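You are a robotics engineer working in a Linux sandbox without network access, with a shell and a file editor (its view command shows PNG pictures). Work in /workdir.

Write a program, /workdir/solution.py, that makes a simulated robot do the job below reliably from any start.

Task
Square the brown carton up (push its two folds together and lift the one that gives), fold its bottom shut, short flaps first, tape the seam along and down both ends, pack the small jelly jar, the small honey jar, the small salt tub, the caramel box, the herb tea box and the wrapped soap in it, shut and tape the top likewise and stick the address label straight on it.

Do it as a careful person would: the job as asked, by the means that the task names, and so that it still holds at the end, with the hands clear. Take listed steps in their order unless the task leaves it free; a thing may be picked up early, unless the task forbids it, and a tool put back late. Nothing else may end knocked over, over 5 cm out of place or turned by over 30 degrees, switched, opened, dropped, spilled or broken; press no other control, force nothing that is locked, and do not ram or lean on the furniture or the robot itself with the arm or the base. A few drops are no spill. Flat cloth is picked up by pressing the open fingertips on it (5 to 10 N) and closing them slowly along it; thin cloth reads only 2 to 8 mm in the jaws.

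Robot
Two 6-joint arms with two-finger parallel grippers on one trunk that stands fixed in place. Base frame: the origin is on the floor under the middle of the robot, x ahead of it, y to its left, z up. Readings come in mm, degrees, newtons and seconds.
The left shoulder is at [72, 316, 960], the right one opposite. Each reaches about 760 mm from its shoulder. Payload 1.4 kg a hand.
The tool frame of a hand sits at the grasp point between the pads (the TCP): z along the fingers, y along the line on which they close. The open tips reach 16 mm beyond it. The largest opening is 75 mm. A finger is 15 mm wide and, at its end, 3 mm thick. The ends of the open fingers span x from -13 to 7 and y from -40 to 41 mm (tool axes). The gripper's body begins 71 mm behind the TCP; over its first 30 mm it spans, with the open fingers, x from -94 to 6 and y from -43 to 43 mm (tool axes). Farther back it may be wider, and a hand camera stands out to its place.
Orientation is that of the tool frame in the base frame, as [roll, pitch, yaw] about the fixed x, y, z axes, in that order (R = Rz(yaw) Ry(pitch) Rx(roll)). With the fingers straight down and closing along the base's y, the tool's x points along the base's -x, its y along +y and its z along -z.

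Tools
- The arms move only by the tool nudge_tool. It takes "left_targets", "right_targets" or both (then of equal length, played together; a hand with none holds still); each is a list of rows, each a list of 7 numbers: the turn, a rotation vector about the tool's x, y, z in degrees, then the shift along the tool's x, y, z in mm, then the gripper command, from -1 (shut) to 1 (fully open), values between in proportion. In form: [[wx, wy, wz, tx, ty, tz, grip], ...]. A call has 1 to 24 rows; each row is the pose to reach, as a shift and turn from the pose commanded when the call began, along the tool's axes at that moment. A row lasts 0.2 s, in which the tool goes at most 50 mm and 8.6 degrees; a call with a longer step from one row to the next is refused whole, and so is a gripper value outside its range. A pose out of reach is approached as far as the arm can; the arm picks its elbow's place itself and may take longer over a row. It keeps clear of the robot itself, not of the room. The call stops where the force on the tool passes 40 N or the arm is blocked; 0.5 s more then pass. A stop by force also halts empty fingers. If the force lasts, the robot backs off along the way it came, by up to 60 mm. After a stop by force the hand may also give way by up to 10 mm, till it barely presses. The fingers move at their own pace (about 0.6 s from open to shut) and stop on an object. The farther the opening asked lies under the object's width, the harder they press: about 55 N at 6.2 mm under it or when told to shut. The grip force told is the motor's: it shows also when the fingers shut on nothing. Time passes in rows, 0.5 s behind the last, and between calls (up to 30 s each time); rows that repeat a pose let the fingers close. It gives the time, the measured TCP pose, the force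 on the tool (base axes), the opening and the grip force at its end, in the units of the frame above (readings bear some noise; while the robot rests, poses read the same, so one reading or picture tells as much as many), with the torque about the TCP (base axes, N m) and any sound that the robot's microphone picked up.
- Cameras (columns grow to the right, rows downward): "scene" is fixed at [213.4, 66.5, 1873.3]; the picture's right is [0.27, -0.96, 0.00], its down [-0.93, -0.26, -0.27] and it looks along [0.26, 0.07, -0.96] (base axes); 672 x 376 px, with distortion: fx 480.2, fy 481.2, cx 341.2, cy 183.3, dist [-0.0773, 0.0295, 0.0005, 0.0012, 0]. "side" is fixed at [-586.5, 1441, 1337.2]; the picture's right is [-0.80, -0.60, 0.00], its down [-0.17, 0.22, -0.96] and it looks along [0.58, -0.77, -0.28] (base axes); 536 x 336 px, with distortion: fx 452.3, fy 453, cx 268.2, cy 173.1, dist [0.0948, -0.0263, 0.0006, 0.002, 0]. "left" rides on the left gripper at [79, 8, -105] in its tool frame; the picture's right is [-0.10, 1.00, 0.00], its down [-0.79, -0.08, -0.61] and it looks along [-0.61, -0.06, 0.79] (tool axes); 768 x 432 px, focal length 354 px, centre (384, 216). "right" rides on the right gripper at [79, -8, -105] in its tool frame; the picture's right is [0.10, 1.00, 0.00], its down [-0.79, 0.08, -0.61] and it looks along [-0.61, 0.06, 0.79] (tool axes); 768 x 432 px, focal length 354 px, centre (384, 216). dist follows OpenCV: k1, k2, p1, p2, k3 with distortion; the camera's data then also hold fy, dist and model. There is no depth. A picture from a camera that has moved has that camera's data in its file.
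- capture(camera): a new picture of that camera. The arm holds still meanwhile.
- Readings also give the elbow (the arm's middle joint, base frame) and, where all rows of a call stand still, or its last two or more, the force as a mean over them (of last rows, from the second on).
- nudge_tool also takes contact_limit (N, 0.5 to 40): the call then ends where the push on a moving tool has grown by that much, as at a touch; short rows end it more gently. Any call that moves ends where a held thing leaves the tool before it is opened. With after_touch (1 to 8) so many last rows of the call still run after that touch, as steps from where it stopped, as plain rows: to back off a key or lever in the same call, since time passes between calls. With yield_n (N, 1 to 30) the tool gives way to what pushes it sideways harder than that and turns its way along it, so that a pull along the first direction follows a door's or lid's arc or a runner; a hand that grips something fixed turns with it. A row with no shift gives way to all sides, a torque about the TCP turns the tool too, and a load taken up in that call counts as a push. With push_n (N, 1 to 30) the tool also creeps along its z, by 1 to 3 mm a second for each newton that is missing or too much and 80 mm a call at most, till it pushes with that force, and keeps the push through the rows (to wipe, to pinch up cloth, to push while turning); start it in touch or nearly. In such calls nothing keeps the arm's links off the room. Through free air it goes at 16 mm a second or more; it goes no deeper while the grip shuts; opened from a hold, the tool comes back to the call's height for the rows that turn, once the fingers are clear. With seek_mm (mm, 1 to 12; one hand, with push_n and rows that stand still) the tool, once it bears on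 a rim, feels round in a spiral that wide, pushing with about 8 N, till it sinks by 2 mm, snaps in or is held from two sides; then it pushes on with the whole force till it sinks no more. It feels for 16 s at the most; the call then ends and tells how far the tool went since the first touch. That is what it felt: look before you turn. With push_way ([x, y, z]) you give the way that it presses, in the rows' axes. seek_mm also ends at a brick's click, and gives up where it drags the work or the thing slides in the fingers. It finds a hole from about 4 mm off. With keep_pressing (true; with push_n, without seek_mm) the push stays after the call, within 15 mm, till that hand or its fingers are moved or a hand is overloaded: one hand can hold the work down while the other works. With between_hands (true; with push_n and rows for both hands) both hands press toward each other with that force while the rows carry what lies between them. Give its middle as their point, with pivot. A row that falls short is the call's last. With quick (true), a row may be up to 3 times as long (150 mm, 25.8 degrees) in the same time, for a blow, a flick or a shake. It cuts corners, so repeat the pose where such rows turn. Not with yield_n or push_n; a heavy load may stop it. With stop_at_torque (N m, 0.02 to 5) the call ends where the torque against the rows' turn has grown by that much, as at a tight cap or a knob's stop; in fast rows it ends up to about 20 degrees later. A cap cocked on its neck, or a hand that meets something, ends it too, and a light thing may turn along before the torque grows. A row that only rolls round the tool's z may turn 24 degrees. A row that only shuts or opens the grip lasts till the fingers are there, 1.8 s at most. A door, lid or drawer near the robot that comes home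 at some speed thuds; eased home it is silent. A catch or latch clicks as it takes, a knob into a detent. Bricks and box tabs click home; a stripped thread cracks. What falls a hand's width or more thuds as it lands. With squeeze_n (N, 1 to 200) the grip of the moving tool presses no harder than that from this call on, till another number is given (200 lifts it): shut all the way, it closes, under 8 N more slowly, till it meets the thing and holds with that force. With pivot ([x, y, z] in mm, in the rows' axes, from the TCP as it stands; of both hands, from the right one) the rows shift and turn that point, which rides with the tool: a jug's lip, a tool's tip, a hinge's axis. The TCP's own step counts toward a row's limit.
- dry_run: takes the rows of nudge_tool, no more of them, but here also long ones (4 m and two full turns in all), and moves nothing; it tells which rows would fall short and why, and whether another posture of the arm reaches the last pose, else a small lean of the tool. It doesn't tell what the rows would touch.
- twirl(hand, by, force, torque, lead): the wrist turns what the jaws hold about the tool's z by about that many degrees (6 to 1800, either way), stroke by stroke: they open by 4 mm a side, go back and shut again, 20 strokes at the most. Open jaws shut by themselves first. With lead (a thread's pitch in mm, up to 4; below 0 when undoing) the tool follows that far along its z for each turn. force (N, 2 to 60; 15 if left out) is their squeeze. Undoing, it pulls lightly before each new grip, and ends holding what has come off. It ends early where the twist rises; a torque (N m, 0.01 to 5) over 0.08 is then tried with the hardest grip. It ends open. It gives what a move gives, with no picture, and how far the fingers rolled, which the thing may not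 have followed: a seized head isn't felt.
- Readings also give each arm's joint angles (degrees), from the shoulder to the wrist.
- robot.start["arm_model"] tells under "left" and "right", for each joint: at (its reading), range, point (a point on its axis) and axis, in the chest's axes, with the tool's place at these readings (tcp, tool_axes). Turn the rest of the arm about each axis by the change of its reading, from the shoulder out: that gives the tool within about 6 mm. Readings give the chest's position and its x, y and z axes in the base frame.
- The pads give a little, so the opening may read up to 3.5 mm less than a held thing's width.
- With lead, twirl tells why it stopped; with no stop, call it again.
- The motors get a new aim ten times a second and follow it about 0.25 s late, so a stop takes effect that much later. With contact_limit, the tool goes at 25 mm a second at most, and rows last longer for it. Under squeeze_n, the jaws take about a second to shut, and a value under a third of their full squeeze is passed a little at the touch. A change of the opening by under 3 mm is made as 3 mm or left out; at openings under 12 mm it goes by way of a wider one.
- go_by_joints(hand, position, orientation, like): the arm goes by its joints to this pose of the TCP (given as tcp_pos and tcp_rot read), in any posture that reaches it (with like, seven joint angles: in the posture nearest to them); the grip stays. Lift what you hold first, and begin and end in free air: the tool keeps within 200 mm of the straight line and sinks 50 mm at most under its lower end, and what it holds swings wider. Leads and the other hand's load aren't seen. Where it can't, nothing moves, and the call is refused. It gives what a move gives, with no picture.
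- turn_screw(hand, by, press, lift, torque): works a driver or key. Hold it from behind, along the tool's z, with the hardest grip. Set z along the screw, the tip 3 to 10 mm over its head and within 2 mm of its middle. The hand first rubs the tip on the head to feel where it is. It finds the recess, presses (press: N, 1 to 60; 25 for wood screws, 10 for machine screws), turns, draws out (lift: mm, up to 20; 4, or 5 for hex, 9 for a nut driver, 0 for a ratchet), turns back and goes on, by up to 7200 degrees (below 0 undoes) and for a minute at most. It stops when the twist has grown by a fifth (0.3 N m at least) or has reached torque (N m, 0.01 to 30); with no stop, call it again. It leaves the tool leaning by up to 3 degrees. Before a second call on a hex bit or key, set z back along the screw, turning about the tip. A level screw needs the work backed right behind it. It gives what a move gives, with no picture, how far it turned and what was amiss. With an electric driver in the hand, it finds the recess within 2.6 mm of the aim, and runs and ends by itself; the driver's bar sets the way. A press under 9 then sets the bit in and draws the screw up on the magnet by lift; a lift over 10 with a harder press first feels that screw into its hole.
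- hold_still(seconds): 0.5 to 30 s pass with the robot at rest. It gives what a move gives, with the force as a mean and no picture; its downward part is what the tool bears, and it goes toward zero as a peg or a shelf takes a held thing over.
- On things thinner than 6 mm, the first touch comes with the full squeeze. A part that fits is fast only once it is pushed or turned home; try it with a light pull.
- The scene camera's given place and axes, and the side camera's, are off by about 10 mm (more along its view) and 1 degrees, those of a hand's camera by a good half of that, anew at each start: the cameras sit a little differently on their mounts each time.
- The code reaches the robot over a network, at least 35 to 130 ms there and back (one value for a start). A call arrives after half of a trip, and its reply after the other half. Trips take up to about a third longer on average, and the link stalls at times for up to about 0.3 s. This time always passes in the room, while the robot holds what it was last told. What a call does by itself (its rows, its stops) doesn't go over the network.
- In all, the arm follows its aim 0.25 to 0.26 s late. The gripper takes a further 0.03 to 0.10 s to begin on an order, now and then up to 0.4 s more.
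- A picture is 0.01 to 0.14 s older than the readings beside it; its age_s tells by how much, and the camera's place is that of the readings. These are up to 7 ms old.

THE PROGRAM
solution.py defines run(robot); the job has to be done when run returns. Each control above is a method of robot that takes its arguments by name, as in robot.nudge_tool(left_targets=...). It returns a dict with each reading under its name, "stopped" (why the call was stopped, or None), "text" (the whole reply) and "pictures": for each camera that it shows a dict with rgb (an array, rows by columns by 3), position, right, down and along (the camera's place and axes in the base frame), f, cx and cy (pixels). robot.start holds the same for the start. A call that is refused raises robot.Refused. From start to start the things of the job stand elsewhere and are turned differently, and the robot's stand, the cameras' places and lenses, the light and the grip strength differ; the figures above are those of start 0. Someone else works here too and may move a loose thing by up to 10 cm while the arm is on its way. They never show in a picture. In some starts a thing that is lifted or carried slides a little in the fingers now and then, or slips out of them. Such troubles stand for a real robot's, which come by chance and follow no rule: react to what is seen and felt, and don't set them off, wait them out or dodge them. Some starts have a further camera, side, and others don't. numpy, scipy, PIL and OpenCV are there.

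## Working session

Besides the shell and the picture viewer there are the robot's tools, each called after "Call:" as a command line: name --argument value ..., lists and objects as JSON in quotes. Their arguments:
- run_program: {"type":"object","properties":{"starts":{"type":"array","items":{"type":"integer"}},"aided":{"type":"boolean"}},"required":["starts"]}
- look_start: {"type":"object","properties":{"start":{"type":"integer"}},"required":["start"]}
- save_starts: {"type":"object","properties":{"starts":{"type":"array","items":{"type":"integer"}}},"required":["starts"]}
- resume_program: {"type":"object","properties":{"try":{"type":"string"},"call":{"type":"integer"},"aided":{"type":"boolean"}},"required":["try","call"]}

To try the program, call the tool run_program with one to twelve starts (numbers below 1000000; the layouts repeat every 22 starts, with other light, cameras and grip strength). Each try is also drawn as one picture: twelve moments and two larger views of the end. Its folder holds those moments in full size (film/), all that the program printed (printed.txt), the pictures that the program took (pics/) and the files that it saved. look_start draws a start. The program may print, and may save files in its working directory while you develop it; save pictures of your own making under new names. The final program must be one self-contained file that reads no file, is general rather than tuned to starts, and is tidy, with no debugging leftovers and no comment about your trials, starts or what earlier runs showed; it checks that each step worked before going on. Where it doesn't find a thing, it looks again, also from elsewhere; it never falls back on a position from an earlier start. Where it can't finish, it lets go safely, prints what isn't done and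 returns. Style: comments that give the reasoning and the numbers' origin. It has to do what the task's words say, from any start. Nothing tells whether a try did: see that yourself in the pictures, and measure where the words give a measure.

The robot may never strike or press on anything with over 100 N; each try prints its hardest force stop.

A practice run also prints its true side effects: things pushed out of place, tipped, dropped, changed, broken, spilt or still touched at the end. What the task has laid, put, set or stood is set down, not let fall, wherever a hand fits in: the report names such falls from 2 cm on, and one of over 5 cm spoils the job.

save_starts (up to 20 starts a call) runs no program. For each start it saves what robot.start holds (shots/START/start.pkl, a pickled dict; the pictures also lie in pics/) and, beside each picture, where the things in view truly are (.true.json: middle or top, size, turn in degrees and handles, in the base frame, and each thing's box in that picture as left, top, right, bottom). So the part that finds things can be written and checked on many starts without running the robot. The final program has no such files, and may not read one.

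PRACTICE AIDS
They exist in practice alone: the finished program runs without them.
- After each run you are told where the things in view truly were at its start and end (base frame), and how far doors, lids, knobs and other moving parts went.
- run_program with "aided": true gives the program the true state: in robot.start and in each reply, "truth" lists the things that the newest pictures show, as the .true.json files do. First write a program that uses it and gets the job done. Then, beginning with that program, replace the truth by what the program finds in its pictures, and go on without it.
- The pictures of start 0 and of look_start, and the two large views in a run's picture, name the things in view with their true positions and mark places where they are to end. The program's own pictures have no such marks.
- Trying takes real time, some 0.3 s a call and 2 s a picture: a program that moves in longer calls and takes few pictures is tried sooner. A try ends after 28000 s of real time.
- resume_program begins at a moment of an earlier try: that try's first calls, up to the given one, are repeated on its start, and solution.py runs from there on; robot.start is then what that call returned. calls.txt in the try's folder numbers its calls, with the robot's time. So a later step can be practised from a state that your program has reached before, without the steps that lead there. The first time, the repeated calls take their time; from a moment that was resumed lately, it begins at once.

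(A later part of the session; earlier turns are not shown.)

```bash
cd /workdir; cat src/a_geom.py src/b_arm.py
```

```text
import cv2
import numpy as np
from scipy.spatial.transform import Rotation

# =====================================================================================
# Geometry. Lengths are in mm, angles in degrees, forces in N, all in the base frame.
# =====================================================================================
X, Y, Z = np.eye(3)
LEVEL = np.array([1.0, 1.0, 0.0])
TABLE = 720.0  # height of the packing table


class Failed(Exception):
    """A step could not be done or did not take."""


def V(*a):
    return np.array(a, float)


def norm(v):
    return np.linalg.norm(v, axis=-1)


def unit(v):
    return np.asarray(v, float) / norm(v)[..., None]


def cosd(a):
    return np.cos(np.radians(a))


def sind(a):
    return np.sin(np.radians(a))


def wrap(a, period=360):
    return (a + period / 2) % period - period / 2


def heading(v):
    return np.degrees(np.arctan2(v[..., 1], v[..., 0]))


def toward(az):
    return np.stack([cosd(az), sind(az), 0 * np.asarray(az, float)], -1)


def rv(x):
    return Rotation.from_rotvec(np.radians(x)).as_matrix()


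def rot(axis, deg):
    return rv(unit(axis) * deg)


def rotvec(R):
    return np.degrees(Rotation.from_matrix(R).as_rotvec())


def frame(z, y):
    """Tool axes with the fingers along z, closing as nearly along y as can be."""
    z = unit(z)
    y = unit(y - z * (y @ z))
    return np.c_[np.cross(y, z), y, z]


def tool(fwd=0, side=0, spin=0, yaw=0):
    """Fingers down, spun about themselves, then tips leant left, then ahead, then all yawed."""
    return rot(Z, yaw) @ rot(Y, -fwd) @ rot(X, side) @ rot(Z, spin) @ frame(-Z, Y)


def block(middle, half, axes=np.eye(3)):
    return np.asarray(middle, float), np.asarray(half, float), axes


def block_distance(points, box):
    d = abs((points - box[0]) @ box[2]) - box[1]
    return norm(np.maximum(d, 0)) + np.minimum(d.max(-1), 0)


def corners(box):
    signs = np.array([(i, j, k) for i in (-1, 1) for j in (-1, 1) for k in (-1, 1)])
    return box[0] + (signs * box[1]) @ box[2].T


def drum(middle, radius, z0, z1):
    ring = toward(np.arange(0, 360, 18)) * radius + middle * LEVEL
    return np.r_[ring + Z * z0, ring + Z * z1]


# =====================================================================================
# The arms. Link lengths and joint ranges are those of robot.start["arm_model"].
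# `side` is -1 for the left arm and +1 for the right one, which is its mirror image.
# =====================================================================================
SHOULDER, UPPER, FORE, WRIST, FORE_BEND = 20.0, 264.0, 252.2, 74.0, 13.77
TCP = V(44, 0, 166.3)  # from the wrist's centre, in tool axes
Q_LO, Q_HI = V(-148, -88, 2, -88, 2, -118), V(173, 118, 175, 88, 178, 118)
TIP = V(-3, 0, 16)  # the end of the shut fingers


def base(side):
    return V(60, -300 * side, 960)


def forward(side, q):
    """TCP, tool axes and the skeleton for joint angles q[..., 6]."""
    u = toward(side * q[..., 0])
    n = np.cross(Z, u)

    def ray(elevation):
        return cosd(elevation)[..., None] * u + sind(elevation)[..., None] * Z

    e = 90 - q[..., 1]
    S = base(side) + SHOULDER * u
    E = S + UPPER * ray(e)
    P = E + FORE * ray(e - q[..., 2] + FORE_BEND)
    d = ray(e - q[..., 2] - q[..., 3])
    W = P + WRIST * d
    x5 = np.cross(n, d)
    a5, a6 = side * (q[..., 4:5] - 90), side * q[..., 5:6]
    y5, z = n * cosd(a5) + d * sind(a5), d * cosd(a5) - n * sind(a5)
    R = np.stack([x5 * cosd(a6) + y5 * sind(a6), y5 * cosd(a6) - x5 * sind(a6), z], -1)
    return W + R @ TCP, R, (S, E, P, W, n, x5)


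def inverse(side, p, R):
    """Joint angles (elbow up) and their margin to the nearest limit, below 0 if out of reach."""
    def dot(a, b):
        return (a * b).sum(-1)

    w = p - R @ TCP - base(side)
    az = heading(w)
    u = toward(az)
    n, z = np.cross(Z, u), R[..., 2]
    e = np.degrees(np.arctan2(z[..., 2], dot(z, u)))
    e = np.where(e > 90, e - 360, e)
    d = cosd(e)[..., None] * u + sind(e)[..., None] * Z
    x5 = np.cross(n, d)
    a5 = np.degrees(np.arctan2(-dot(n, z), dot(d, z)))
    a6 = np.degrees(np.arctan2(-dot(x5, R[..., 1]), dot(x5, R[..., 0])))
    r, h = dot(w, u) - SHOULDER - WRIST * cosd(e), w[..., 2] - WRIST * sind(e)
    span = np.hypot(r, h)
    bend = np.degrees(np.arccos(np.clip((span ** 2 - UPPER ** 2 - FORE ** 2) / (2 * UPPER * FORE), -1, 1)))
    e1 = np.degrees(np.arctan2(h, r) + np.arctan2(FORE * sind(bend), UPPER + FORE * cosd(bend)))
    q = np.stack([side * az, 90 - e1, bend + FORE_BEND, wrap(e1 - bend - FORE_BEND - e),
                  90 + side * a5, side * a6], -1)
    # A nearly straight elbow may flip over, so the last 20 degrees count as out of reach.
    elbow = bend - 20 - np.maximum(0, span - UPPER - FORE)
    return q, np.minimum(np.minimum(q - Q_LO, Q_HI - q).min(-1), elbow)


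def joint_axes(side, q):
    p, R, (S, E, P, W, n, x5) = forward(side, q)
    return np.array([side * Z, n, n, n, side * x5, side * R[:, 2]]), np.array([base(side), S, E, P, W, W]), p, R


def lever(side, q, point):
    """Joint torques (N m) per newton at a point given in tool axes: 6 x 3."""
    axes, origins, p, R = joint_axes(side, q)
    return np.cross(axes, (p + R @ point - origins) / 1000)


def own_weight(side, q):
    """Joint torques from the links' weight. The masses are rough: only the pattern matters."""
    axes, o, _, R = joint_axes(side, q)
    torque = np.zeros(6)
    for kg, middle, k in ((1.2, (o[1] + o[2]) / 2, 2), (1.0, (o[2] + o[3]) / 2, 3),
                          (0.5, (o[3] + o[4]) / 2, 4), (0.8, o[4] + R @ V(10, 0, 60), 6)):
        torque[:k] += np.cross(axes[:k], (middle - o[:k]) / 1000) @ (-9.81 * kg * Z)
    return torque


FINGER_ENDS = [0, 1, 2, 9, 10, 11]  # the balls of hand_balls that are meant to touch things
HAND_BALLS = 24


def hand_balls(side, gap):
    """Balls (x, y, z, radius) that cover the fingers, their flared roots, the body and the camera."""
    g, balls = gap / 2, []
    for k in (1, -1):
        balls += [(-3, k * (g + 2), 10, 5), (-5, k * (g + 4), -3, 8), (-8, k * (g + 7), -20, 12),
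                  (-25, k * (g + 8), -35, 13), (-8, k * (g + 12), -47, 15), (-42, k * (g + 12), -54, 15),
                  (-76, k * (g + 12), -56, 15), (-14, k * 25, -72, 20), (-74, k * 25, -72, 20)]
    balls += [(-44, 0, -100, 32), (-44, 0, -135, 32), (-44, 0, -166, 34),
              (82, -8 * side, -108, 20), (10, 0, -135, 8), (45, 0, -128, 8)]
    return np.array(balls, float)


def arm_balls(side, q, gap, held=None):
    """Middles and radii of balls that cover the hand, the links and what the hand holds."""
    p, R, (S, E, P, W, _, x5) = forward(side, q)
    own = hand_balls(side, gap) if held is None else np.r_[hand_balls(side, gap), held]
    links = [W - 70 * x5, (W + P) / 2 - 30 * x5] + [P + (E - P) * t for t in (0, .2, .4, .6, .8, 1)] \
        + [E + (S - E) * t for t in (.2, .4, .6)]
    middles = np.concatenate([p[..., None, :] + np.einsum('...ij,kj->...ki', R, own[:, :3]),
                              np.stack(links, -2)], -2)
    return middles, np.r_[own[:, 3], 40, 38, 38, 36, 36, 36, 42, 52, 42, 36, 36]


# =====================================================================================
# Driving the arms. The joints are springs around their command, so a push is made by
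# commanding the deflection that it needs, and is felt as the deflection that is left.
# =====================================================================================
STIFFNESS = V(80, 80, 80, 10, 10, 10)  # N m per radian
STICTION = V(.25, .6, .55, .42, .42, .42)  # degrees that a joint stops short of its command
PLAY = V(.1, .07, .03, .05, .06, .06)  # degrees that a link trails its motor

# An arm's error against its readings: joint offsets, flex (degrees per N m), the shift and
# the tilt of its foot, the shift and the turn of its camera. Usual values and their spread:
OFFSET, FLEX, FOOT, TILT, CAM_SHIFT, CAM_TURN = (slice(0, 6), slice(6, 12), slice(12, 15), slice(15, 17),
                                                 slice(17, 20), slice(20, 23))
USUAL_ERROR = np.r_[0, -.5, .5, 0, 0, 0, [.08] * 3, [.65] * 3, 0, 0, 1, 0, -.8, [0] * 6]
ERROR_SPREAD = np.r_[.8, 1, 1, 2.3, 2, 2, [.04] * 3, [.3] * 3, 3, 3, 2, .3, .3, [5] * 3, [.5] * 3]


def opening(mm):
    """The gripper command for this gap."""
    return mm / 37.5 - 1


class Arm:
    def __init__(self, bot, name):
        self.bot, self.name, self.side = bot, name, -1 if name == 'left' else 1
        self.usual, self.spread = USUAL_ERROR.copy(), ERROR_SPREAD.copy()
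        self.error = self.usual.copy()
        # The readings are true to some mm with the hand upright over the middle of its work.
        self.home_q = inverse(self.side, V(450, -200 * self.side, 780), tool())[0]
        self.home_torque = own_weight(self.side, self.home_q)
        self.load = None  # the weight in hand (N) and its middle in tool axes
        self.held = None  # balls that cover the thing in hand
        self.grip, self.push, self.lag = 1.0, None, np.zeros(6)
        self.recalibrate()
        self.resync()

    @property
    def gap(self):
        return self.bot.reading[self.name + '_finger_gap']

    def joints(self):
        """The motors' angles, from the pose reading, which has the finer steps."""
        r = self.bot.reading
        R = Rotation.from_euler('xyz', r[self.name + '_tcp_rot'], degrees=True).as_matrix()
        return inverse(self.side, V(*r[self.name + '_tcp_pos']), R)[0]

    def foot(self, error):
        """The tilt and the shift that take the ideal arm to the real one."""
        T = rv(np.r_[error[TILT], 0])
        bent = self.home_q + error[OFFSET] + error[FLEX] * self.home_torque
        return T, forward(self.side, self.home_q)[0] + error[FOOT] - T @ forward(self.side, bent)[0]

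    def recalibrate(self):
        self.tilt, self.shift = self.foot(self.error)
        self.bias = self.error[OFFSET] + self.error[FLEX] * self.home_torque

    def resync(self):
        """After a stop, the controller's command is where the arm stands."""
        q = self.joints()
        self.push, self.lag = None, np.zeros(6)
        self.command, self.goal, self.aim = q + self.deflection(q, None), q, self.pose()

    def burden(self, q, push):
        """Joint torques from the load in hand and from the push (force, point) being made."""
        torque = np.zeros(6)
        if self.load:
            torque -= lever(self.side, q, self.load[1]) @ Z * self.load[0]
        if push is not None:
            torque -= lever(self.side, q, push[1]) @ push[0]
        return torque

    def deflection(self, q, push):
        return -np.degrees(self.burden(q, push) / STIFFNESS)

    def torque(self, q, push=None):
        return own_weight(self.side, q) + self.burden(q, push)

    def real(self, q, push=None):
        """The true pose at these motor angles."""
        p, R, _ = forward(self.side, q + self.error[OFFSET] + self.error[FLEX] * self.torque(q, push))
        return self.tilt @ p + self.shift, self.tilt @ R

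    def pose(self):
        return self.real(self.joints() - PLAY * self.lag / STICTION, self.push)

    def at(self, point):
        p, R = self.pose()
        return p + R @ point

    def reach(self, p, R):
        """Motor angles for true poses, without the change of flex, and their margin to the limits."""
        q, margin = inverse(self.side, (p - self.shift) @ self.tilt, self.tilt.T @ R)
        q = q - self.bias
        return q, np.minimum(margin, np.minimum(q - Q_LO, Q_HI - q).min(-1))

    def motors(self, p, R, push=None):
        q, margin = self.reach(p, R)
        return q - self.error[FLEX] * (self.torque(q, push) - self.home_torque), margin

    def balls(self, q=None, gap=None):
        q = self.goal if q is None else q
        middles, radii = arm_balls(self.side, q + self.bias, (self.grip + 1) * 37.5 if gap is None else gap, self.held)
        return middles @ self.tilt.T + self.shift, radii

    def felt(self, point=TIP):
        """The force that the hand exerts at this point of the tool."""
        q = self.joints()
        torque = np.radians(self.command - q - self.deflection(q, None)) * STIFFNESS
        trust = 1 / (np.radians(STICTION) * STIFFNESS)
        return np.linalg.lstsq(lever(self.side, q, point) * trust[:, None], torque * trust, rcond=None)[0]

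    def plan(self, ways, point=0 * X, step=44, turn=7.8, rows=None, by_joints=False):
        """Rows along waypoints (where `point` of the tool goes, tool axes, grip, push there).

        What a waypoint leaves out, or gives as None, stays as it was.
        """
        (p0, R0), grip, push, out = self.aim, self.grip, self.push, []
        for way in ways:
            to, R, new_grip, force = (*way, None, None, None)[:4]
            R = R0 if R is None else R
            start = p0 + R0 @ point
            to = start if to is None else to
            p, spin = to - R @ point, rotvec(R0.T @ R)
            grip = grip if new_grip is None else new_grip
            before = 0 * X if push is None else push[0]
            push = push if force is None else (force, point if point.any() else TIP)
            (qa, _), (qb, margin) = self.motors(p0, R0), self.motors(p, R)
            if margin < -8:
                raise Failed(f'the {self.name} hand cannot reach {to.round()}')
            count = rows or max(1, int(np.ceil(max(norm(to - start) / step, norm(p - p0) / step, norm(spin) / turn,
                                                   abs(qb - qa).max() / turn * by_joints))))
            for t in np.arange(1, count + 1) / count:
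                now = None if push is None else (before + (push[0] - before) * t, push[1])
                Rt = R0 @ rv(spin * t)
                q = qa + (qb - qa) * t if by_joints else self.motors(start + (to - start) * t - Rt @ point, Rt, now)[0]
                out.append((q, grip, now, (p, R)))
            p0, R0 = p, R
        return out


class Bot:
    def __init__(self, robot):
        self.robot, self.reading = robot, robot.start
        self.left, self.right = self.arms = Arm(self, 'left'), Arm(self, 'right')
        self.scene_error = np.zeros(6)
        self.heard = ''
        # The plate that carries both shoulders; the controller refuses to come near it.
        self.room = {'mount': block((42, 0, 872), (140, 430, 38))}

    def other(self, arm):
        return self.right if arm is self.left else self.left

    def call(self, name, **arguments):
        reply = getattr(self.robot, name)(**arguments)
        if 'left_tcp_pos' in reply:
            self.reading = reply
        self.heard += ' '.join(line for line in reply['text'].split('\n') if 'heard' in line)
        return reply

    def look(self, arm=None):
        """A new picture from this hand, or from the scene camera."""
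        name = arm.name if arm else 'scene'
        return View(self.call('capture', camera=name)['pictures'][name], self, arm)

    def play(self, plans, **options):
        """Plays the arms' rows together. Tells whether they ran to their end."""
        count = max(map(len, plans.values()))
        commands = {}
        for arm, plan in plans.items():
            commands[arm] = []
            for q, grip, push, aim in plan + plan[-1:] * (count - len(plan)):
                arm.lag = np.clip(arm.lag + q - arm.goal, -STICTION, STICTION)
                command = np.clip(q + arm.deflection(q, push) + arm.lag * (1 + PLAY / STICTION), Q_LO + 1.5, Q_HI - 1.5)
                command[2] = max(command[2], FORE_BEND + 16)
                commands[arm].append((command, grip))
                arm.goal, arm.grip, arm.push, arm.aim = q, grip, push, aim
        rows, last = {arm: [] for arm in plans}, {arm: arm.command for arm in plans}
        for i in range(count):
            parts = 1  # a row may go 50 mm and 8.6 degrees
            for arm in plans:
                p, R, _ = forward(arm.side, np.array([last[arm], commands[arm][i][0]]))
                parts = max(parts, int(np.ceil(max(norm(p[1] - p[0]) / 46, norm(rotvec(R[0].T @ R[1])) / 8))))
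            for arm in plans:
                q, grip = commands[arm][i]
                rows[arm] += [(last[arm] + (q - last[arm]) * j / parts, grip) for j in range(1, parts + 1)]
                last[arm] = q
        for i in range(0, len(rows[arm]), 24):
            targets = {}
            for arm in plans:
                p0, R0, _ = forward(arm.side, arm.command)
                chunk = rows[arm][i:i + 24]
                p, R, _ = forward(arm.side, np.array([q for q, _ in chunk]))
                targets[arm.name + '_targets'] = np.c_[rotvec(R0.T @ R), (p - p0) @ R0, [g for _, g in chunk]].tolist()
                arm.command = chunk[-1][0]
            reply = self.call('nudge_tool', **targets, **options)
            short = [arm for arm in plans
                     if reply['stopped'] or any(k.startswith(arm.name) and 'out of reach' in k for k in reply)]
            for arm in short:
                arm.resync()
            if short:
                return False
        return True

    def move(self, arm, to=None, R=None, grip=None, force=None, **how):
        return self.play({arm: arm.plan([(to, R, grip, force)], **how)})

    def move_both(self, left, right, **how):
        """Both hands go to their waypoints in step."""
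        ways = dict(zip(self.arms, (left, right)))
        how.setdefault('rows', max(len(arm.plan([way], **how)) for arm, way in ways.items()))
        return self.play({arm: arm.plan([way], **how) for arm, way in ways.items()})
```

```bash
cd /workdir; cat src/c_see.py src/d_things.py; cat dev/off.py dev/t1.py dev/sv.py dev/vw.py
```

```text
# =====================================================================================
# Seeing. Things are unions of convex parts, and their outlines are fitted to colour edges.
# The same fit, with the arms' errors set free, calibrates the arms and the cameras.
# =====================================================================================
class View:
    """One picture, scaled so that the grey table reads (1, 1, 1), and its camera's place."""

    def __init__(self, picture, bot, arm=None):
        self.K = np.array([[picture['f'], 0, picture['cx']],
                           [0, picture.get('fy', picture['f']), picture['cy']], [0, 0, 1.0]])
        raw = np.asarray(picture['rgb'], np.uint8)
        if picture.get('dist') is not None:
            raw = cv2.undistort(raw, self.K, np.asarray(picture['dist'], float))
        self.raw, self.arm, self.maps = raw, arm, {}
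        u, _, vt = np.linalg.svd(np.c_[picture['right'], picture['down'], picture['along']])
        self.told = np.asarray(picture['position'], float), u @ vt
        self.postures = [(a, a.joints(), a.gap) for a in bot.arms]
        if arm:
            q = arm.joints()
            self.q, self.gap, self.torque = q - PLAY * arm.lag / STICTION, arm.gap, arm.torque(q, arm.push)
            p, R, _ = forward(arm.side, q)
            self.mount = R.T @ (self.told[0] - p), R.T @ self.told[1]
        self.error = arm.error if arm else bot.scene_error
        self.place()
        self.rgb = cv2.GaussianBlur(raw.astype(np.float32), (0, 0), 0.7) / self.table_grey()

    def pose(self, error):
        if not self.arm:
            return self.told[0] + error[:3], rv(error[3:]) @ self.told[1]
        p, R, _ = forward(self.arm.side, self.q + error[OFFSET] + error[FLEX] * self.torque)
        T, shift = self.arm.foot(error)
        return T @ (p + R @ (self.mount[0] + error[CAM_SHIFT])) + shift, T @ R @ rv(error[CAM_TURN]) @ self.mount[1]

    def place(self):
        """Takes up the present calibration, and marks what the robot itself hides."""
        self.eye, self.axes = self.pose(self.error)
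        self.hidden = np.where(self.raw.max(-1) == 0, 1, 0).astype(np.uint8)
        for arm, q, gap in self.postures:
            middles, radii = arm.balls(q, gap)
            skip = HAND_BALLS if arm is self.arm else 0
            for pixel, depth, r in zip(*self.project(middles[skip:]), radii[skip:]):
                if depth > 1.5 * r and abs(pixel).max() < 3000:
                    cv2.circle(self.hidden, tuple(map(int, pixel)), int(self.K[0, 0] * (r + 10) / depth), 1, -1)
        if self.arm:
            g = self.gap / 2
            finger = [(7, g - 2, 19), (7, g + 5, 19), (-12, g - 2, 17), (-26, g - 2, -20), (-92, g - 2, -50),
                      (8, g + 32, -50), (8, g + 32, -72), (8, g - 2, -72)]
            slides = [(x, y, z) for x in (8, -94) for y in (-g - 30, g + 30) for z in (-54, -72)]
            for part in (V(*finger), V(*finger) * V(1, -1, 1), V(*slides)):
                Q = (part - self.mount[0] - self.error[CAM_SHIFT]) @ self.mount[1] @ self.K.T
                fill(self.hidden, Q[:, :2] / Q[:, 2:])

    def project(self, points):
        Q = (points - self.eye) @ self.axes @ self.K.T
        return Q[..., :2] / np.maximum(Q[..., 2:], 1), Q[..., 2]

    def ray(self, pixels):
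        return np.c_[pixels, np.ones(len(pixels))] @ np.linalg.inv(self.K).T @ self.axes.T

    def sample(self, image, points):
        """The picture's values at these points, and which of the points are in sight."""
        pixels, depth = self.project(points)
        height, width = self.hidden.shape
        u, v = np.rint(np.clip(pixels, -1, 2000)).astype(int).T
        u, v = u.T, v.T
        seen = (depth > 30) & (u >= 0) & (v >= 0) & (u < width) & (v < height)
        u, v = u * seen, v * seen
        return image[v, u], seen & (self.hidden[v, u] == 0)

    def table_grey(self):
        x, y = np.meshgrid(np.arange(330, 760, 8.0), np.arange(-540, 640, 8.0))
        rgb, seen = self.sample(self.raw, np.c_[x.ravel(), y.ravel(), np.full(x.size, TABLE)])
        rgb = (rgb[seen] if seen.sum() > 150 else self.raw[::8, ::8].reshape(-1, 3)) + 1.0
        dull = rgb[(np.ptp(rgb, axis=1) < 0.22 * rgb.max(1)) & (rgb.max(1) > 50)]
        return np.median(dull if len(dull) > 30 else rgb, 0).astype(np.float32)

    def map(self, colour):
        """How well each pixel fits a colour class, from 0 to 1."""
        if colour not in self.maps:
            r, g, b = np.moveaxis(self.rgb, -1, 0)
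            total = r + g + b + 0.3  # the constant keeps the grain of dark pixels out
            self.maps[colour] = colour((r - b) / total, (2 * g - r - b) / total, total / 3.3).astype(np.float32)
        return self.maps[colour]


def fill(image, pixels):
    hull = cv2.convexHull(np.clip(pixels * 4, -30000, 30000).astype(np.int32))
    cv2.fillConvexPoly(image, hull, 1, shift=2)


def ramp(x, zero, one):
    return np.clip((x - zero) / (one - zero), 0, 1)


class Thing:
    """Something to be seen: x holds its pose, `spread` how far a fit may expect to move each entry."""
    spread = V(25, 25, 15)

    def __init__(self, name, colour, x=None):
        self.name, self.colour, self.x = name, colour, x
        self.support = 0.0  # the share of its visible outline that the last fit found
        self.found = 0  # the number of outline points that it found

    @property
    def p(self):
        return V(self.x[0], self.x[1], TABLE)

    def parts(self, x):
        raise NotImplementedError

    def bulk(self):
        """The parts that can hide other things."""
        return self.parts(self.x)


def outline(view, thing, others):
    """Points every 5 px on the thing's outline: the corners they lie between, pixels, normals."""
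    shape = view.hidden.shape
    own, hidden = np.zeros(shape, np.uint8), view.hidden.copy()
    for other in others:
        if other is not thing and other.x is not None:
            for part in other.bulk():
                pixels, depth = view.project(part)
                if depth.min() > 20 and (part[:, 2].max() > TABLE + 20):
                    if norm(other.p - view.eye) < norm(thing.p - view.eye) + 150 or other.colour is thing.colour:
                        fill(hidden, pixels + 3 * unit(pixels - pixels.mean(0)))
    rows, first = [], 0
    for part in thing.parts(thing.x):
        pixels, depth = view.project(part)
        if depth.min() > 20:
            fill(own, pixels)
            hull = cv2.convexHull(pixels.astype(np.float32), returnPoints=False)[:, 0]
            for i, j in zip(hull, np.roll(hull, -1)):
                edge = pixels[j] - pixels[i]
                count = min(int(norm(edge) / 5 + 0.6), 200)
                if count:
                    t = (np.arange(count) + 0.5) / count
                    normal = unit(V(edge[1], -edge[0]))
                    # Even steps in the picture are uneven along the edge itself.
                    rows.append(np.c_[np.full((count, 2), (first + i, first + j)),
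                                      t * depth[i] / (t * depth[i] + (1 - t) * depth[j]),
                                      pixels[i] + t[:, None] * edge, np.tile(normal, (count, 1))])
        first += len(part)
    rows = np.concatenate(rows) if rows else np.zeros((0, 7))
    rows = rows[(rows[:, 3:5] > 6).all(1) & (rows[:, 3:5] < V(*shape[::-1]) - 7).all(1)]
    u, v = np.rint(rows[:, 3:5] + 2.5 * rows[:, 5:]).astype(int).T
    return rows[(own[v, u] == 0) & (hidden[v, u] == 0)], hidden


def find_edges(image, hidden, rows, reach):
    """For each outline point, how far out along its normal the colour steps down, and how much."""
    half = max(2.0, reach / 3)
    steps = np.arange(-reach - half, reach + half + 0.01, half / 4)
    grid = (rows[:, None, 3:5] + rows[:, None, 5:] * steps[:, None]).astype(np.float32)
    values = cv2.remap(image, grid[..., 0], grid[..., 1], cv2.INTER_LINEAR)
    blind = cv2.remap(hidden, grid[..., 0], grid[..., 1], cv2.INTER_NEAREST, borderValue=1)
    window = np.lib.stride_tricks.sliding_window_view
    drop = window(values, 9, 1) @ V(1, 1, 1, 1, 0, -1, -1, -1, -1) / 4 * (window(blind, 9, 1).max(-1) == 0)
    steps = steps[4:-4]
    k = (drop * (1 - 0.3 * abs(steps) / reach)).argmax(1)
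    i, inner = np.arange(len(k)), k.clip(1, len(steps) - 2)
    a, b, c = drop[i, inner - 1], drop[i, inner], drop[i, inner + 1]
    offset = steps[inner] + half / 4 * np.clip(0.5 * (a - c) / np.minimum(a - 2 * b + c, -1e-6), -1, 1)
    return offset, b * (k == inner)


SCENE_SPREAD = V(8, 8, 15, 0.8, 0.8, 0.8)  # the scene camera is told to about 10 mm and 1 degree
SHAKE = V(1, 1, 1, 0.15, 0.15, 0.15)  # what calibration leaves of one picture's own error


def fit(views, things, others=(), reaches=(12, 8, 5, 3, 3), calibrate=False, spread=None):
    """Gauss-Newton fit of the things' poses, with the edges searched ever nearer (px)."""
    cameras = {v.arm: v.error for v in views} if calibrate else {}
    errors = list(cameras.values())
    shakes = [np.zeros(6) for _ in views]
    for t in things:
        t.x = np.array(t.x, float)
    unknown = errors + [t.x for t in things] + shakes
    sigma = np.concatenate([arm.spread if arm else SCENE_SPREAD for arm in cameras]
                           + [t.spread if spread is None else spread for t in things] + [SHAKE] * len(views))
    first = dict(zip(map(id, unknown), np.cumsum([0] + [len(u) for u in unknown])))
    prior = np.concatenate([arm.usual if arm else np.zeros(6) for arm in cameras] + unknown[len(errors):])

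    def columns(u):
        return slice(first[id(u)], first[id(u)] + len(u))

    for reach in reaches:
        H, g = np.diag(sigma ** -2.0), (prior - np.concatenate(unknown)) / sigma ** 2
        points = [np.concatenate(t.parts(t.x)) for t in things]
        slopes = [np.stack([(np.concatenate(t.parts(t.x + 0.1 * d)) - P) / 0.1 for d in np.eye(len(t.x))], -1)
                  for t, P in zip(things, points)]
        counts = np.zeros((len(things), 2))
        for view, shake in zip(views, shakes):
            eye, axes = view.pose(view.error)
            view.eye, view.axes = eye + shake[:3], rv(shake[3:]) @ axes
            if calibrate:
                moved = [view.pose(view.error + 0.01 * d) for d in np.eye(len(view.error))]
                sway = np.array([np.r_[e - eye, rotvec(a @ axes.T)] for e, a in moved]).T / 0.01
            for thing, P, dP, count in zip(things, points, slopes, counts):
                rows, hidden = outline(view, thing, others)
                if len(rows) < 3:
                    continue
                zoom = view.K[0, 0] / norm(thing.p - view.eye)  # px per mm
                offset, drop = find_edges(view.map(thing.colour), hidden, rows, max(3, reach * min(1, 1.5 * zoom)))
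                i, j, t = rows[:, 0].astype(int), rows[:, 1].astype(int), rows[:, 2:3]
                sight = P[i] * (1 - t) + P[j] * t - view.eye
                n = rows[:, 5:]
                pull = np.c_[n, -(n * rows[:, 3:5]).sum(1)] @ view.K @ view.axes.T / (sight @ view.axes[:, 2:])
                J = np.zeros((len(rows), len(prior)))
                J[:, columns(thing.x)] = np.einsum('ni,nik->nk', pull, dP[i] * (1 - t[..., None]) + dP[j] * t[..., None])
                J[:, columns(shake)] = -np.c_[pull, np.radians(np.cross(sight, pull))]
                if calibrate:
                    J[:, columns(view.error)] = J[:, columns(shake)] @ sway
                scale = max(1.0, reach / 3)
                weight = ramp(drop, 0.15, 0.45) / (scale ** 2 + offset ** 2)
                H += J.T @ (J * weight[:, None])
                g += J.T @ (weight * offset)
                count += ((drop > 0.2) & (abs(offset) < 2)).sum(), len(rows)
        step = np.linalg.solve(H, g)
        for u in unknown:
            u += step[columns(u)]
    for arm in filter(None, cameras):
        arm.recalibrate()
    for view in views:
        view.eye, view.axes = view.pose(view.error)
    doubt = np.sqrt(np.diag(np.linalg.inv(H)))
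    for thing, (found, tried) in zip(things, counts):
        thing.found, thing.support, thing.doubt = int(found), found / max(tried, 1), doubt[columns(thing.x)]


def search(views, probes, xs, ys, yaws):
    """Scores poses on a grid by probes: groups of (points in the thing's axes, colour, wanted 1 or 0).

    Each group gives the mean agreement over all sightings of its points; the worst group counts most.
    """
    poses = np.stack(np.meshgrid(xs, ys, yaws, indexing='ij'), -1).reshape(-1, 3).astype(float)
    along = toward(poses[:, 2])[:, None]
    score = np.ones(len(poses))
    alive = np.arange(len(poses))
    for points, colour, wanted in probes:
        world = (poses[alive, None] * LEVEL + along[alive] * points[:, :1]
                 + np.cross(Z, along[alive]) * points[:, 1:2] + Z * (TABLE + points[:, 2:]))
        total, count = 0.0, 0.0
        for view in views:
            value, seen = view.sample(view.map(colour), world)
            total += ((value if wanted else 1 - value) * seen).sum(1)
            count += seen.sum(1)
        score[alive] *= total / (count + 0.3 * len(points))
        keep = score[alive] > 0.25 * score[alive].max()
        score[alive[~keep]] = 0
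        alive = alive[keep]
        if not len(alive):
            break
    return poses, score


def grid(xs, ys, zs):
    return np.stack(np.meshgrid(xs, ys, zs, indexing='ij'), -1).reshape(-1, 3).astype(float)


def find_mount(arm, views):
    """Where the camera sits on the hand, from the two open fingertips.

    They are what stays dark in all pictures. Their ends lie at (4.3, +-39, 16) in tool axes.
    """
    grey = np.sort([v.rgb.mean(-1) for v in views], 0)[-1]
    dark = (grey < 0.5 * (np.percentile(grey[300:350, 150:620], 20) + np.median(grey[110:150, 220:550])))
    count, labels = cv2.connectedComponents(dark.astype(np.uint8))
    tips = []
    for x0, x1 in ((220, 384), (384, 550)):
        finger = np.bincount(labels[260:300, x0:x1].ravel(), minlength=count + 1)[1:].argmax() + 1
        ys, xs = np.nonzero(labels[:, x0:x1] == finger)
        if len(ys):
            tips.append((x0 + xs[ys <= ys.min() + 2].mean(), ys.min() - 1.0, 1))
    if len(tips) == 2:
        view = views[0]
        rays = unit(V(*tips) @ np.linalg.inv(view.K).T @ view.mount[1].T)
        across = [np.eye(3) - np.outer(r, r) for r in rays]
        ends = [V(4.3, k * (view.gap / 2 + 1.5), 16) for k in (-1, 1)]
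        eye = np.linalg.solve(sum(across), sum(A @ e for A, e in zip(across, ends)))
        if norm(eye - view.mount[0]) < 22 and max(norm(A @ (e - eye)) for A, e in zip(across, ends)) < 1.5:
            arm.error[CAM_SHIFT] = arm.usual[CAM_SHIFT] = eye - view.mount[0]
            arm.spread[CAM_SHIFT] = 0.7
            return True
    return False


# =====================================================================================
# The things of the job. Sizes are measured; colour classes take
# warm = (r - b) / sum, green = (2 g - r - b) / sum and the brightness, all against the table.
# =====================================================================================
def card(warm, green, bright):
    return ramp(warm, 0.04, 0.18)


LONG, SHORT, FLAP, CARD = 220.0, 150.0, 76.0, 4.0
RIM = {'a': 47.0, 'n': 50.5}  # the flaps' creases over the walls' middle: short and long flaps
FLAPS = ('a+', 'a-', 'n+', 'n-')


class Carton(Thing):
    """x: the walls' middle (2), the long walls' heading, the walls' angle (90 is square), 4 flap angles.

    a runs along the long walls and n across them; a flap is named by the side that it hangs on.
    Lying, it rests on a long wall, with the flaps at work toward the robot; otherwise they are on top.
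    """
    spread = V(25, 25, 10, 10, 15, 15, 15, 15)

    def __init__(self, x, state):
        super().__init__('carton', card, np.array(x, float))
        self.state = state  # 'lying', 'on flaps' or 'upright'

    def placed(self, x):
        """The middle and the axes: along the long walls, across them, toward the flaps at work."""
        a = toward(x[2])
        if self.state == 'lying':
            return V(x[0], x[1], TABLE + CARD + SHORT / 2 * sind(x[3])), a, Z, np.cross(a, Z)
        return V(x[0], x[1], TABLE + RIM['n'] + (FLAP if self.state == 'on flaps' else CARD)), a, np.cross(Z, a), Z

    def panels(self, x):
        """Blocks for the walls, the flaps at work and the other flaps."""
        middle, a, n, w = self.placed(x)
        d = n * sind(x[3]) + a * cosd(x[3])
        walls, flaps, lower = [], [], []
        for key, angle in zip(FLAPS, x[4:]):
            sign, rim = (1 if key[1] == '+' else -1), RIM[key[0]]
            run, length, shift = (d, SHORT, a * LONG / 2) if key[0] == 'a' else (a, LONG, d * SHORT / 2)
            out = np.cross(run, w)
            out = out * np.sign(out @ shift) * sign
            wall = middle + sign * shift + out * CARD / 2
            walls.append(block(wall, (length / 2, rim, CARD / 2), np.c_[run, w, out]))
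            for group, up, t in ((flaps, w, angle), (lower, -w, 90 * (self.state == 'upright'))):
                reach, face = up * cosd(t) - out * sind(t), up * sind(t) + out * cosd(t)
                hinge = wall + up * rim - out * CARD / 2
                group.append(block(hinge + reach * FLAP / 2 + face * CARD / 2,
                                   (length / 2 - 3, FLAP / 2, CARD / 2), np.c_[run, reach, face]))
        return walls, flaps, lower

    def parts(self, x):
        return [corners(b) for group in self.panels(x) for b in group]


def lit_card(warm, green, bright):
    return np.clip(warm * bright / 0.22, 0, 1.3)


class Sheet(Thing):
    """The upper faces of the flat carton. Its cut edges lie in shadow, so these give the sharper outline."""
    spread = V(40, 40, 10)

    def parts(self, x):
        a = toward(x[2])  # to the right; the short wall lies on the left and slopes down to its fold
        faces = []
        for u0, u1, w0, w1 in ((-185, -35, -47, 47), (-35, 185, -50.5, 50.5), (-182, -39, 47, 123),
                               (-182, -39, -123, -47), (-31, 181, 50.5, 126.5), (-31, 181, -126.5, -50.5)):
            faces.append(np.array([V(x[0], x[1], TABLE + 13 + min(u + 35, 0) * 0.035) + a * u + np.cross(Z, a) * w
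                                   for u in (u0, u1) for w in (w0, w1)]))
        return faces


def find_flat_carton(views):
    inside = grid(np.linspace(-165, 165, 6), np.linspace(-108, 108, 4), [10])
    outside = np.r_[grid((-205, 205), (-90, 0, 90), [5]), grid(np.linspace(-150, 150, 4), (-147, 147), [5])]
    poses, score = search(views, [(inside, card, 1), (outside, card, 0)],
                          np.arange(250, 720, 12), np.arange(-350, 400, 12), np.arange(-150, -29, 6))
    if score.max() > 0.25:
        return Sheet('flat carton', lit_card, poses[score.argmax()])


"""offline harness: builds Views from survey logs"""
import glob,pickle,sys,os,time
exec(''.join(open(f).read() for f in sorted(glob.glob('/workdir/src/[a-e]_*.py'))))
sys.path.insert(0,'/workdir'); from mont import mont
np.set_printoptions(precision=1,suppress=True,linewidth=170)
class Fake: pass
def survey(run):
    st,log=pickle.load(open(f'/workdir/runs/{run}/log.pkl','rb')); fs=[f for f in sorted(glob.glob(f'/workdir/runs/{run}/pics/*.png')) if '/000_' not in f]
    r=Fake(); r.start=st; b=Bot(r); views=[]; T={}
    for L,f in zip(log,fs):
        assert f.endswith(L['cam']+'.png'); b.reading=L['r']
        for a in b.arms: a.lag=L['lag'][a.name]
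        views.append(View(dict(L['pic'],rgb=cv2.imread(f)[:,:,::-1].copy()),b,getattr(b,L['cam'],None)))
        T.update({t['name']:t for t in L['r']['truth']})
    return b,views,T
def draw(v,things,others=(),dots=True):
    im=np.clip(v.rgb*120,0,255).astype(np.uint8)[:,:,::-1].copy(); im[v.hidden>0]=im[v.hidden>0]//2+V(60,0,0).astype(np.uint8)
    for t in things:
        rows,h=outline(v,t,others)
        if len(rows):
            o,d=find_edges(v.map(t.colour),h,rows,3)
            for r,o,d in zip(rows,o,d): cv2.circle(im,tuple(np.rint(r[3:5]).astype(int).tolist()),1,(0,255,0) if d>.2 and abs(o)<2 else (0,0,255),-1)
    return im[::-1,::-1].copy() if v.arm else im
def flat_truth(T):
    t=T['brown carton']; return np.r_[(V(*t['centre'])+toward(t['yaw'])*75)[:2],t['yaw']]
from off import *
E=[]
for s in sys.argv[1:]:
    t0=time.process_time(); b,views,T=survey(f'055_start{s}'); t1=time.process_time()
    print(s,[find_mount(a,[v for v in views if v.arm is a]) for a in b.arms],end='')
    for v in views: v.place()
    c=find_flat_carton(views[:3]); t2=time.process_time()
    for R in((40,30,20,12),(8,5,3,3)):
        fit(views,[c],reaches=R,calibrate=True)
        for v in views: v.place()
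        print('  ',c.x[:3]-flat_truth(T),round(c.support,2),end='')
    print(' t',V(t1-t0,t2-t1,time.process_time()-t2),b.scene_error)
    E+=[a.error-a.usual for a in b.arms]
np.set_printoptions(precision=2); print(np.mean(E,0),np.std(E,0),sep='\n')
mont([draw(v,[c]) for v in views[:16]],'/workdir/v/a.png',4,.62)
from tp import *
def mir(h,p,par):
    k=SIDE[h]; return V(p[0],p[1]*k,p[2]),tool(par[0],par[1]*k,par[2]*k)
O1=((300,-430,990),(-10,0,0)); O2=((350,-310,930),(0,40,30)); O3=((290,-300,980),(40,-10,20)); O4=((340,-320,950),(40,20,100)); O5=((420,-330,950),(5,15,-35))
I1=((350,-30,890),(30,40,-30)); I2=((330,-40,910),(20,-20,30)); I3=((490,-40,950),(40,10,90))
SEQ=[(O1,O1),(O5,O5),(O2,I1),(O4,I2),(O4,I3),(O3,O4),(I2,O4),(I3,O3),(I1,O2)]
if __name__=='__main__':
    b=fake(); prev=None
    for s in SEQ:
        q={h:ik(h,*mir(h,*w)) for h,w in zip(SIDE,s)}
        if prev:
            B={h:qbody(a,prev[h][0]+(q[h][0]-prev[h][0])*np.linspace(0,1,15)[:,None],75) for h,a in zip(SIDE,(b.L,b.R))}
            d=(np.linalg.norm(B['left'][0][:,:,None]-B['right'][0][:,None],axis=-1)-B['left'][1][:,None]-B['right'][1]).min()
            print(round(d),[(round(q[h][1]),round((boxdist(c,b.obst['mount'])-r).min()),round((c[...,2]-r).min()),round((c[...,0]+r).max())) for h,(c,r) in B.items()])
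        prev=q
import sys,glob,os,cv2
sys.path.insert(0,'/workdir')
from mont import mont
# usage: vw.py cols scale RUN[:start,start]|- patterns...   hand pictures are turned upright
cols=int(sys.argv[1]); sc=float(sys.argv[2]); run,_,st=sys.argv[3].partition(':')
if run=='-': run=max(int(os.path.basename(f).split('_')[0]) for f in glob.glob('/workdir/runs/*'))
runs=[f'/workdir/runs/{int(run):03d}_start{s}' for s in st.split(',')] if st else sorted(glob.glob('/workdir/runs/%03d_*'%int(run)))
fs=[]
for r in runs:
    for p in sys.argv[4:] or ['pics/*']:
        p,_,sl=p.partition('@'); g=[f for f in sorted(glob.glob(r+'/'+p)) if f.endswith(('png','jpg'))]
        fs+=eval(f'g[{sl}]') if sl else g
if not sys.argv[4:]: fs=[f for f in fs if '/000_' not in f]
ims=[]
for f in fs:
    i=cv2.imread(f)
    if f.endswith(('left.png','right.png')): i=i[::-1,::-1].copy()
    ims.append(i)
mont(ims,'/workdir/v/a.png',cols,sc,[f.split('_start')[1].split('/')[0]+':'+os.path.basename(f)[:-4] for f in fs]); print(len(fs))
```

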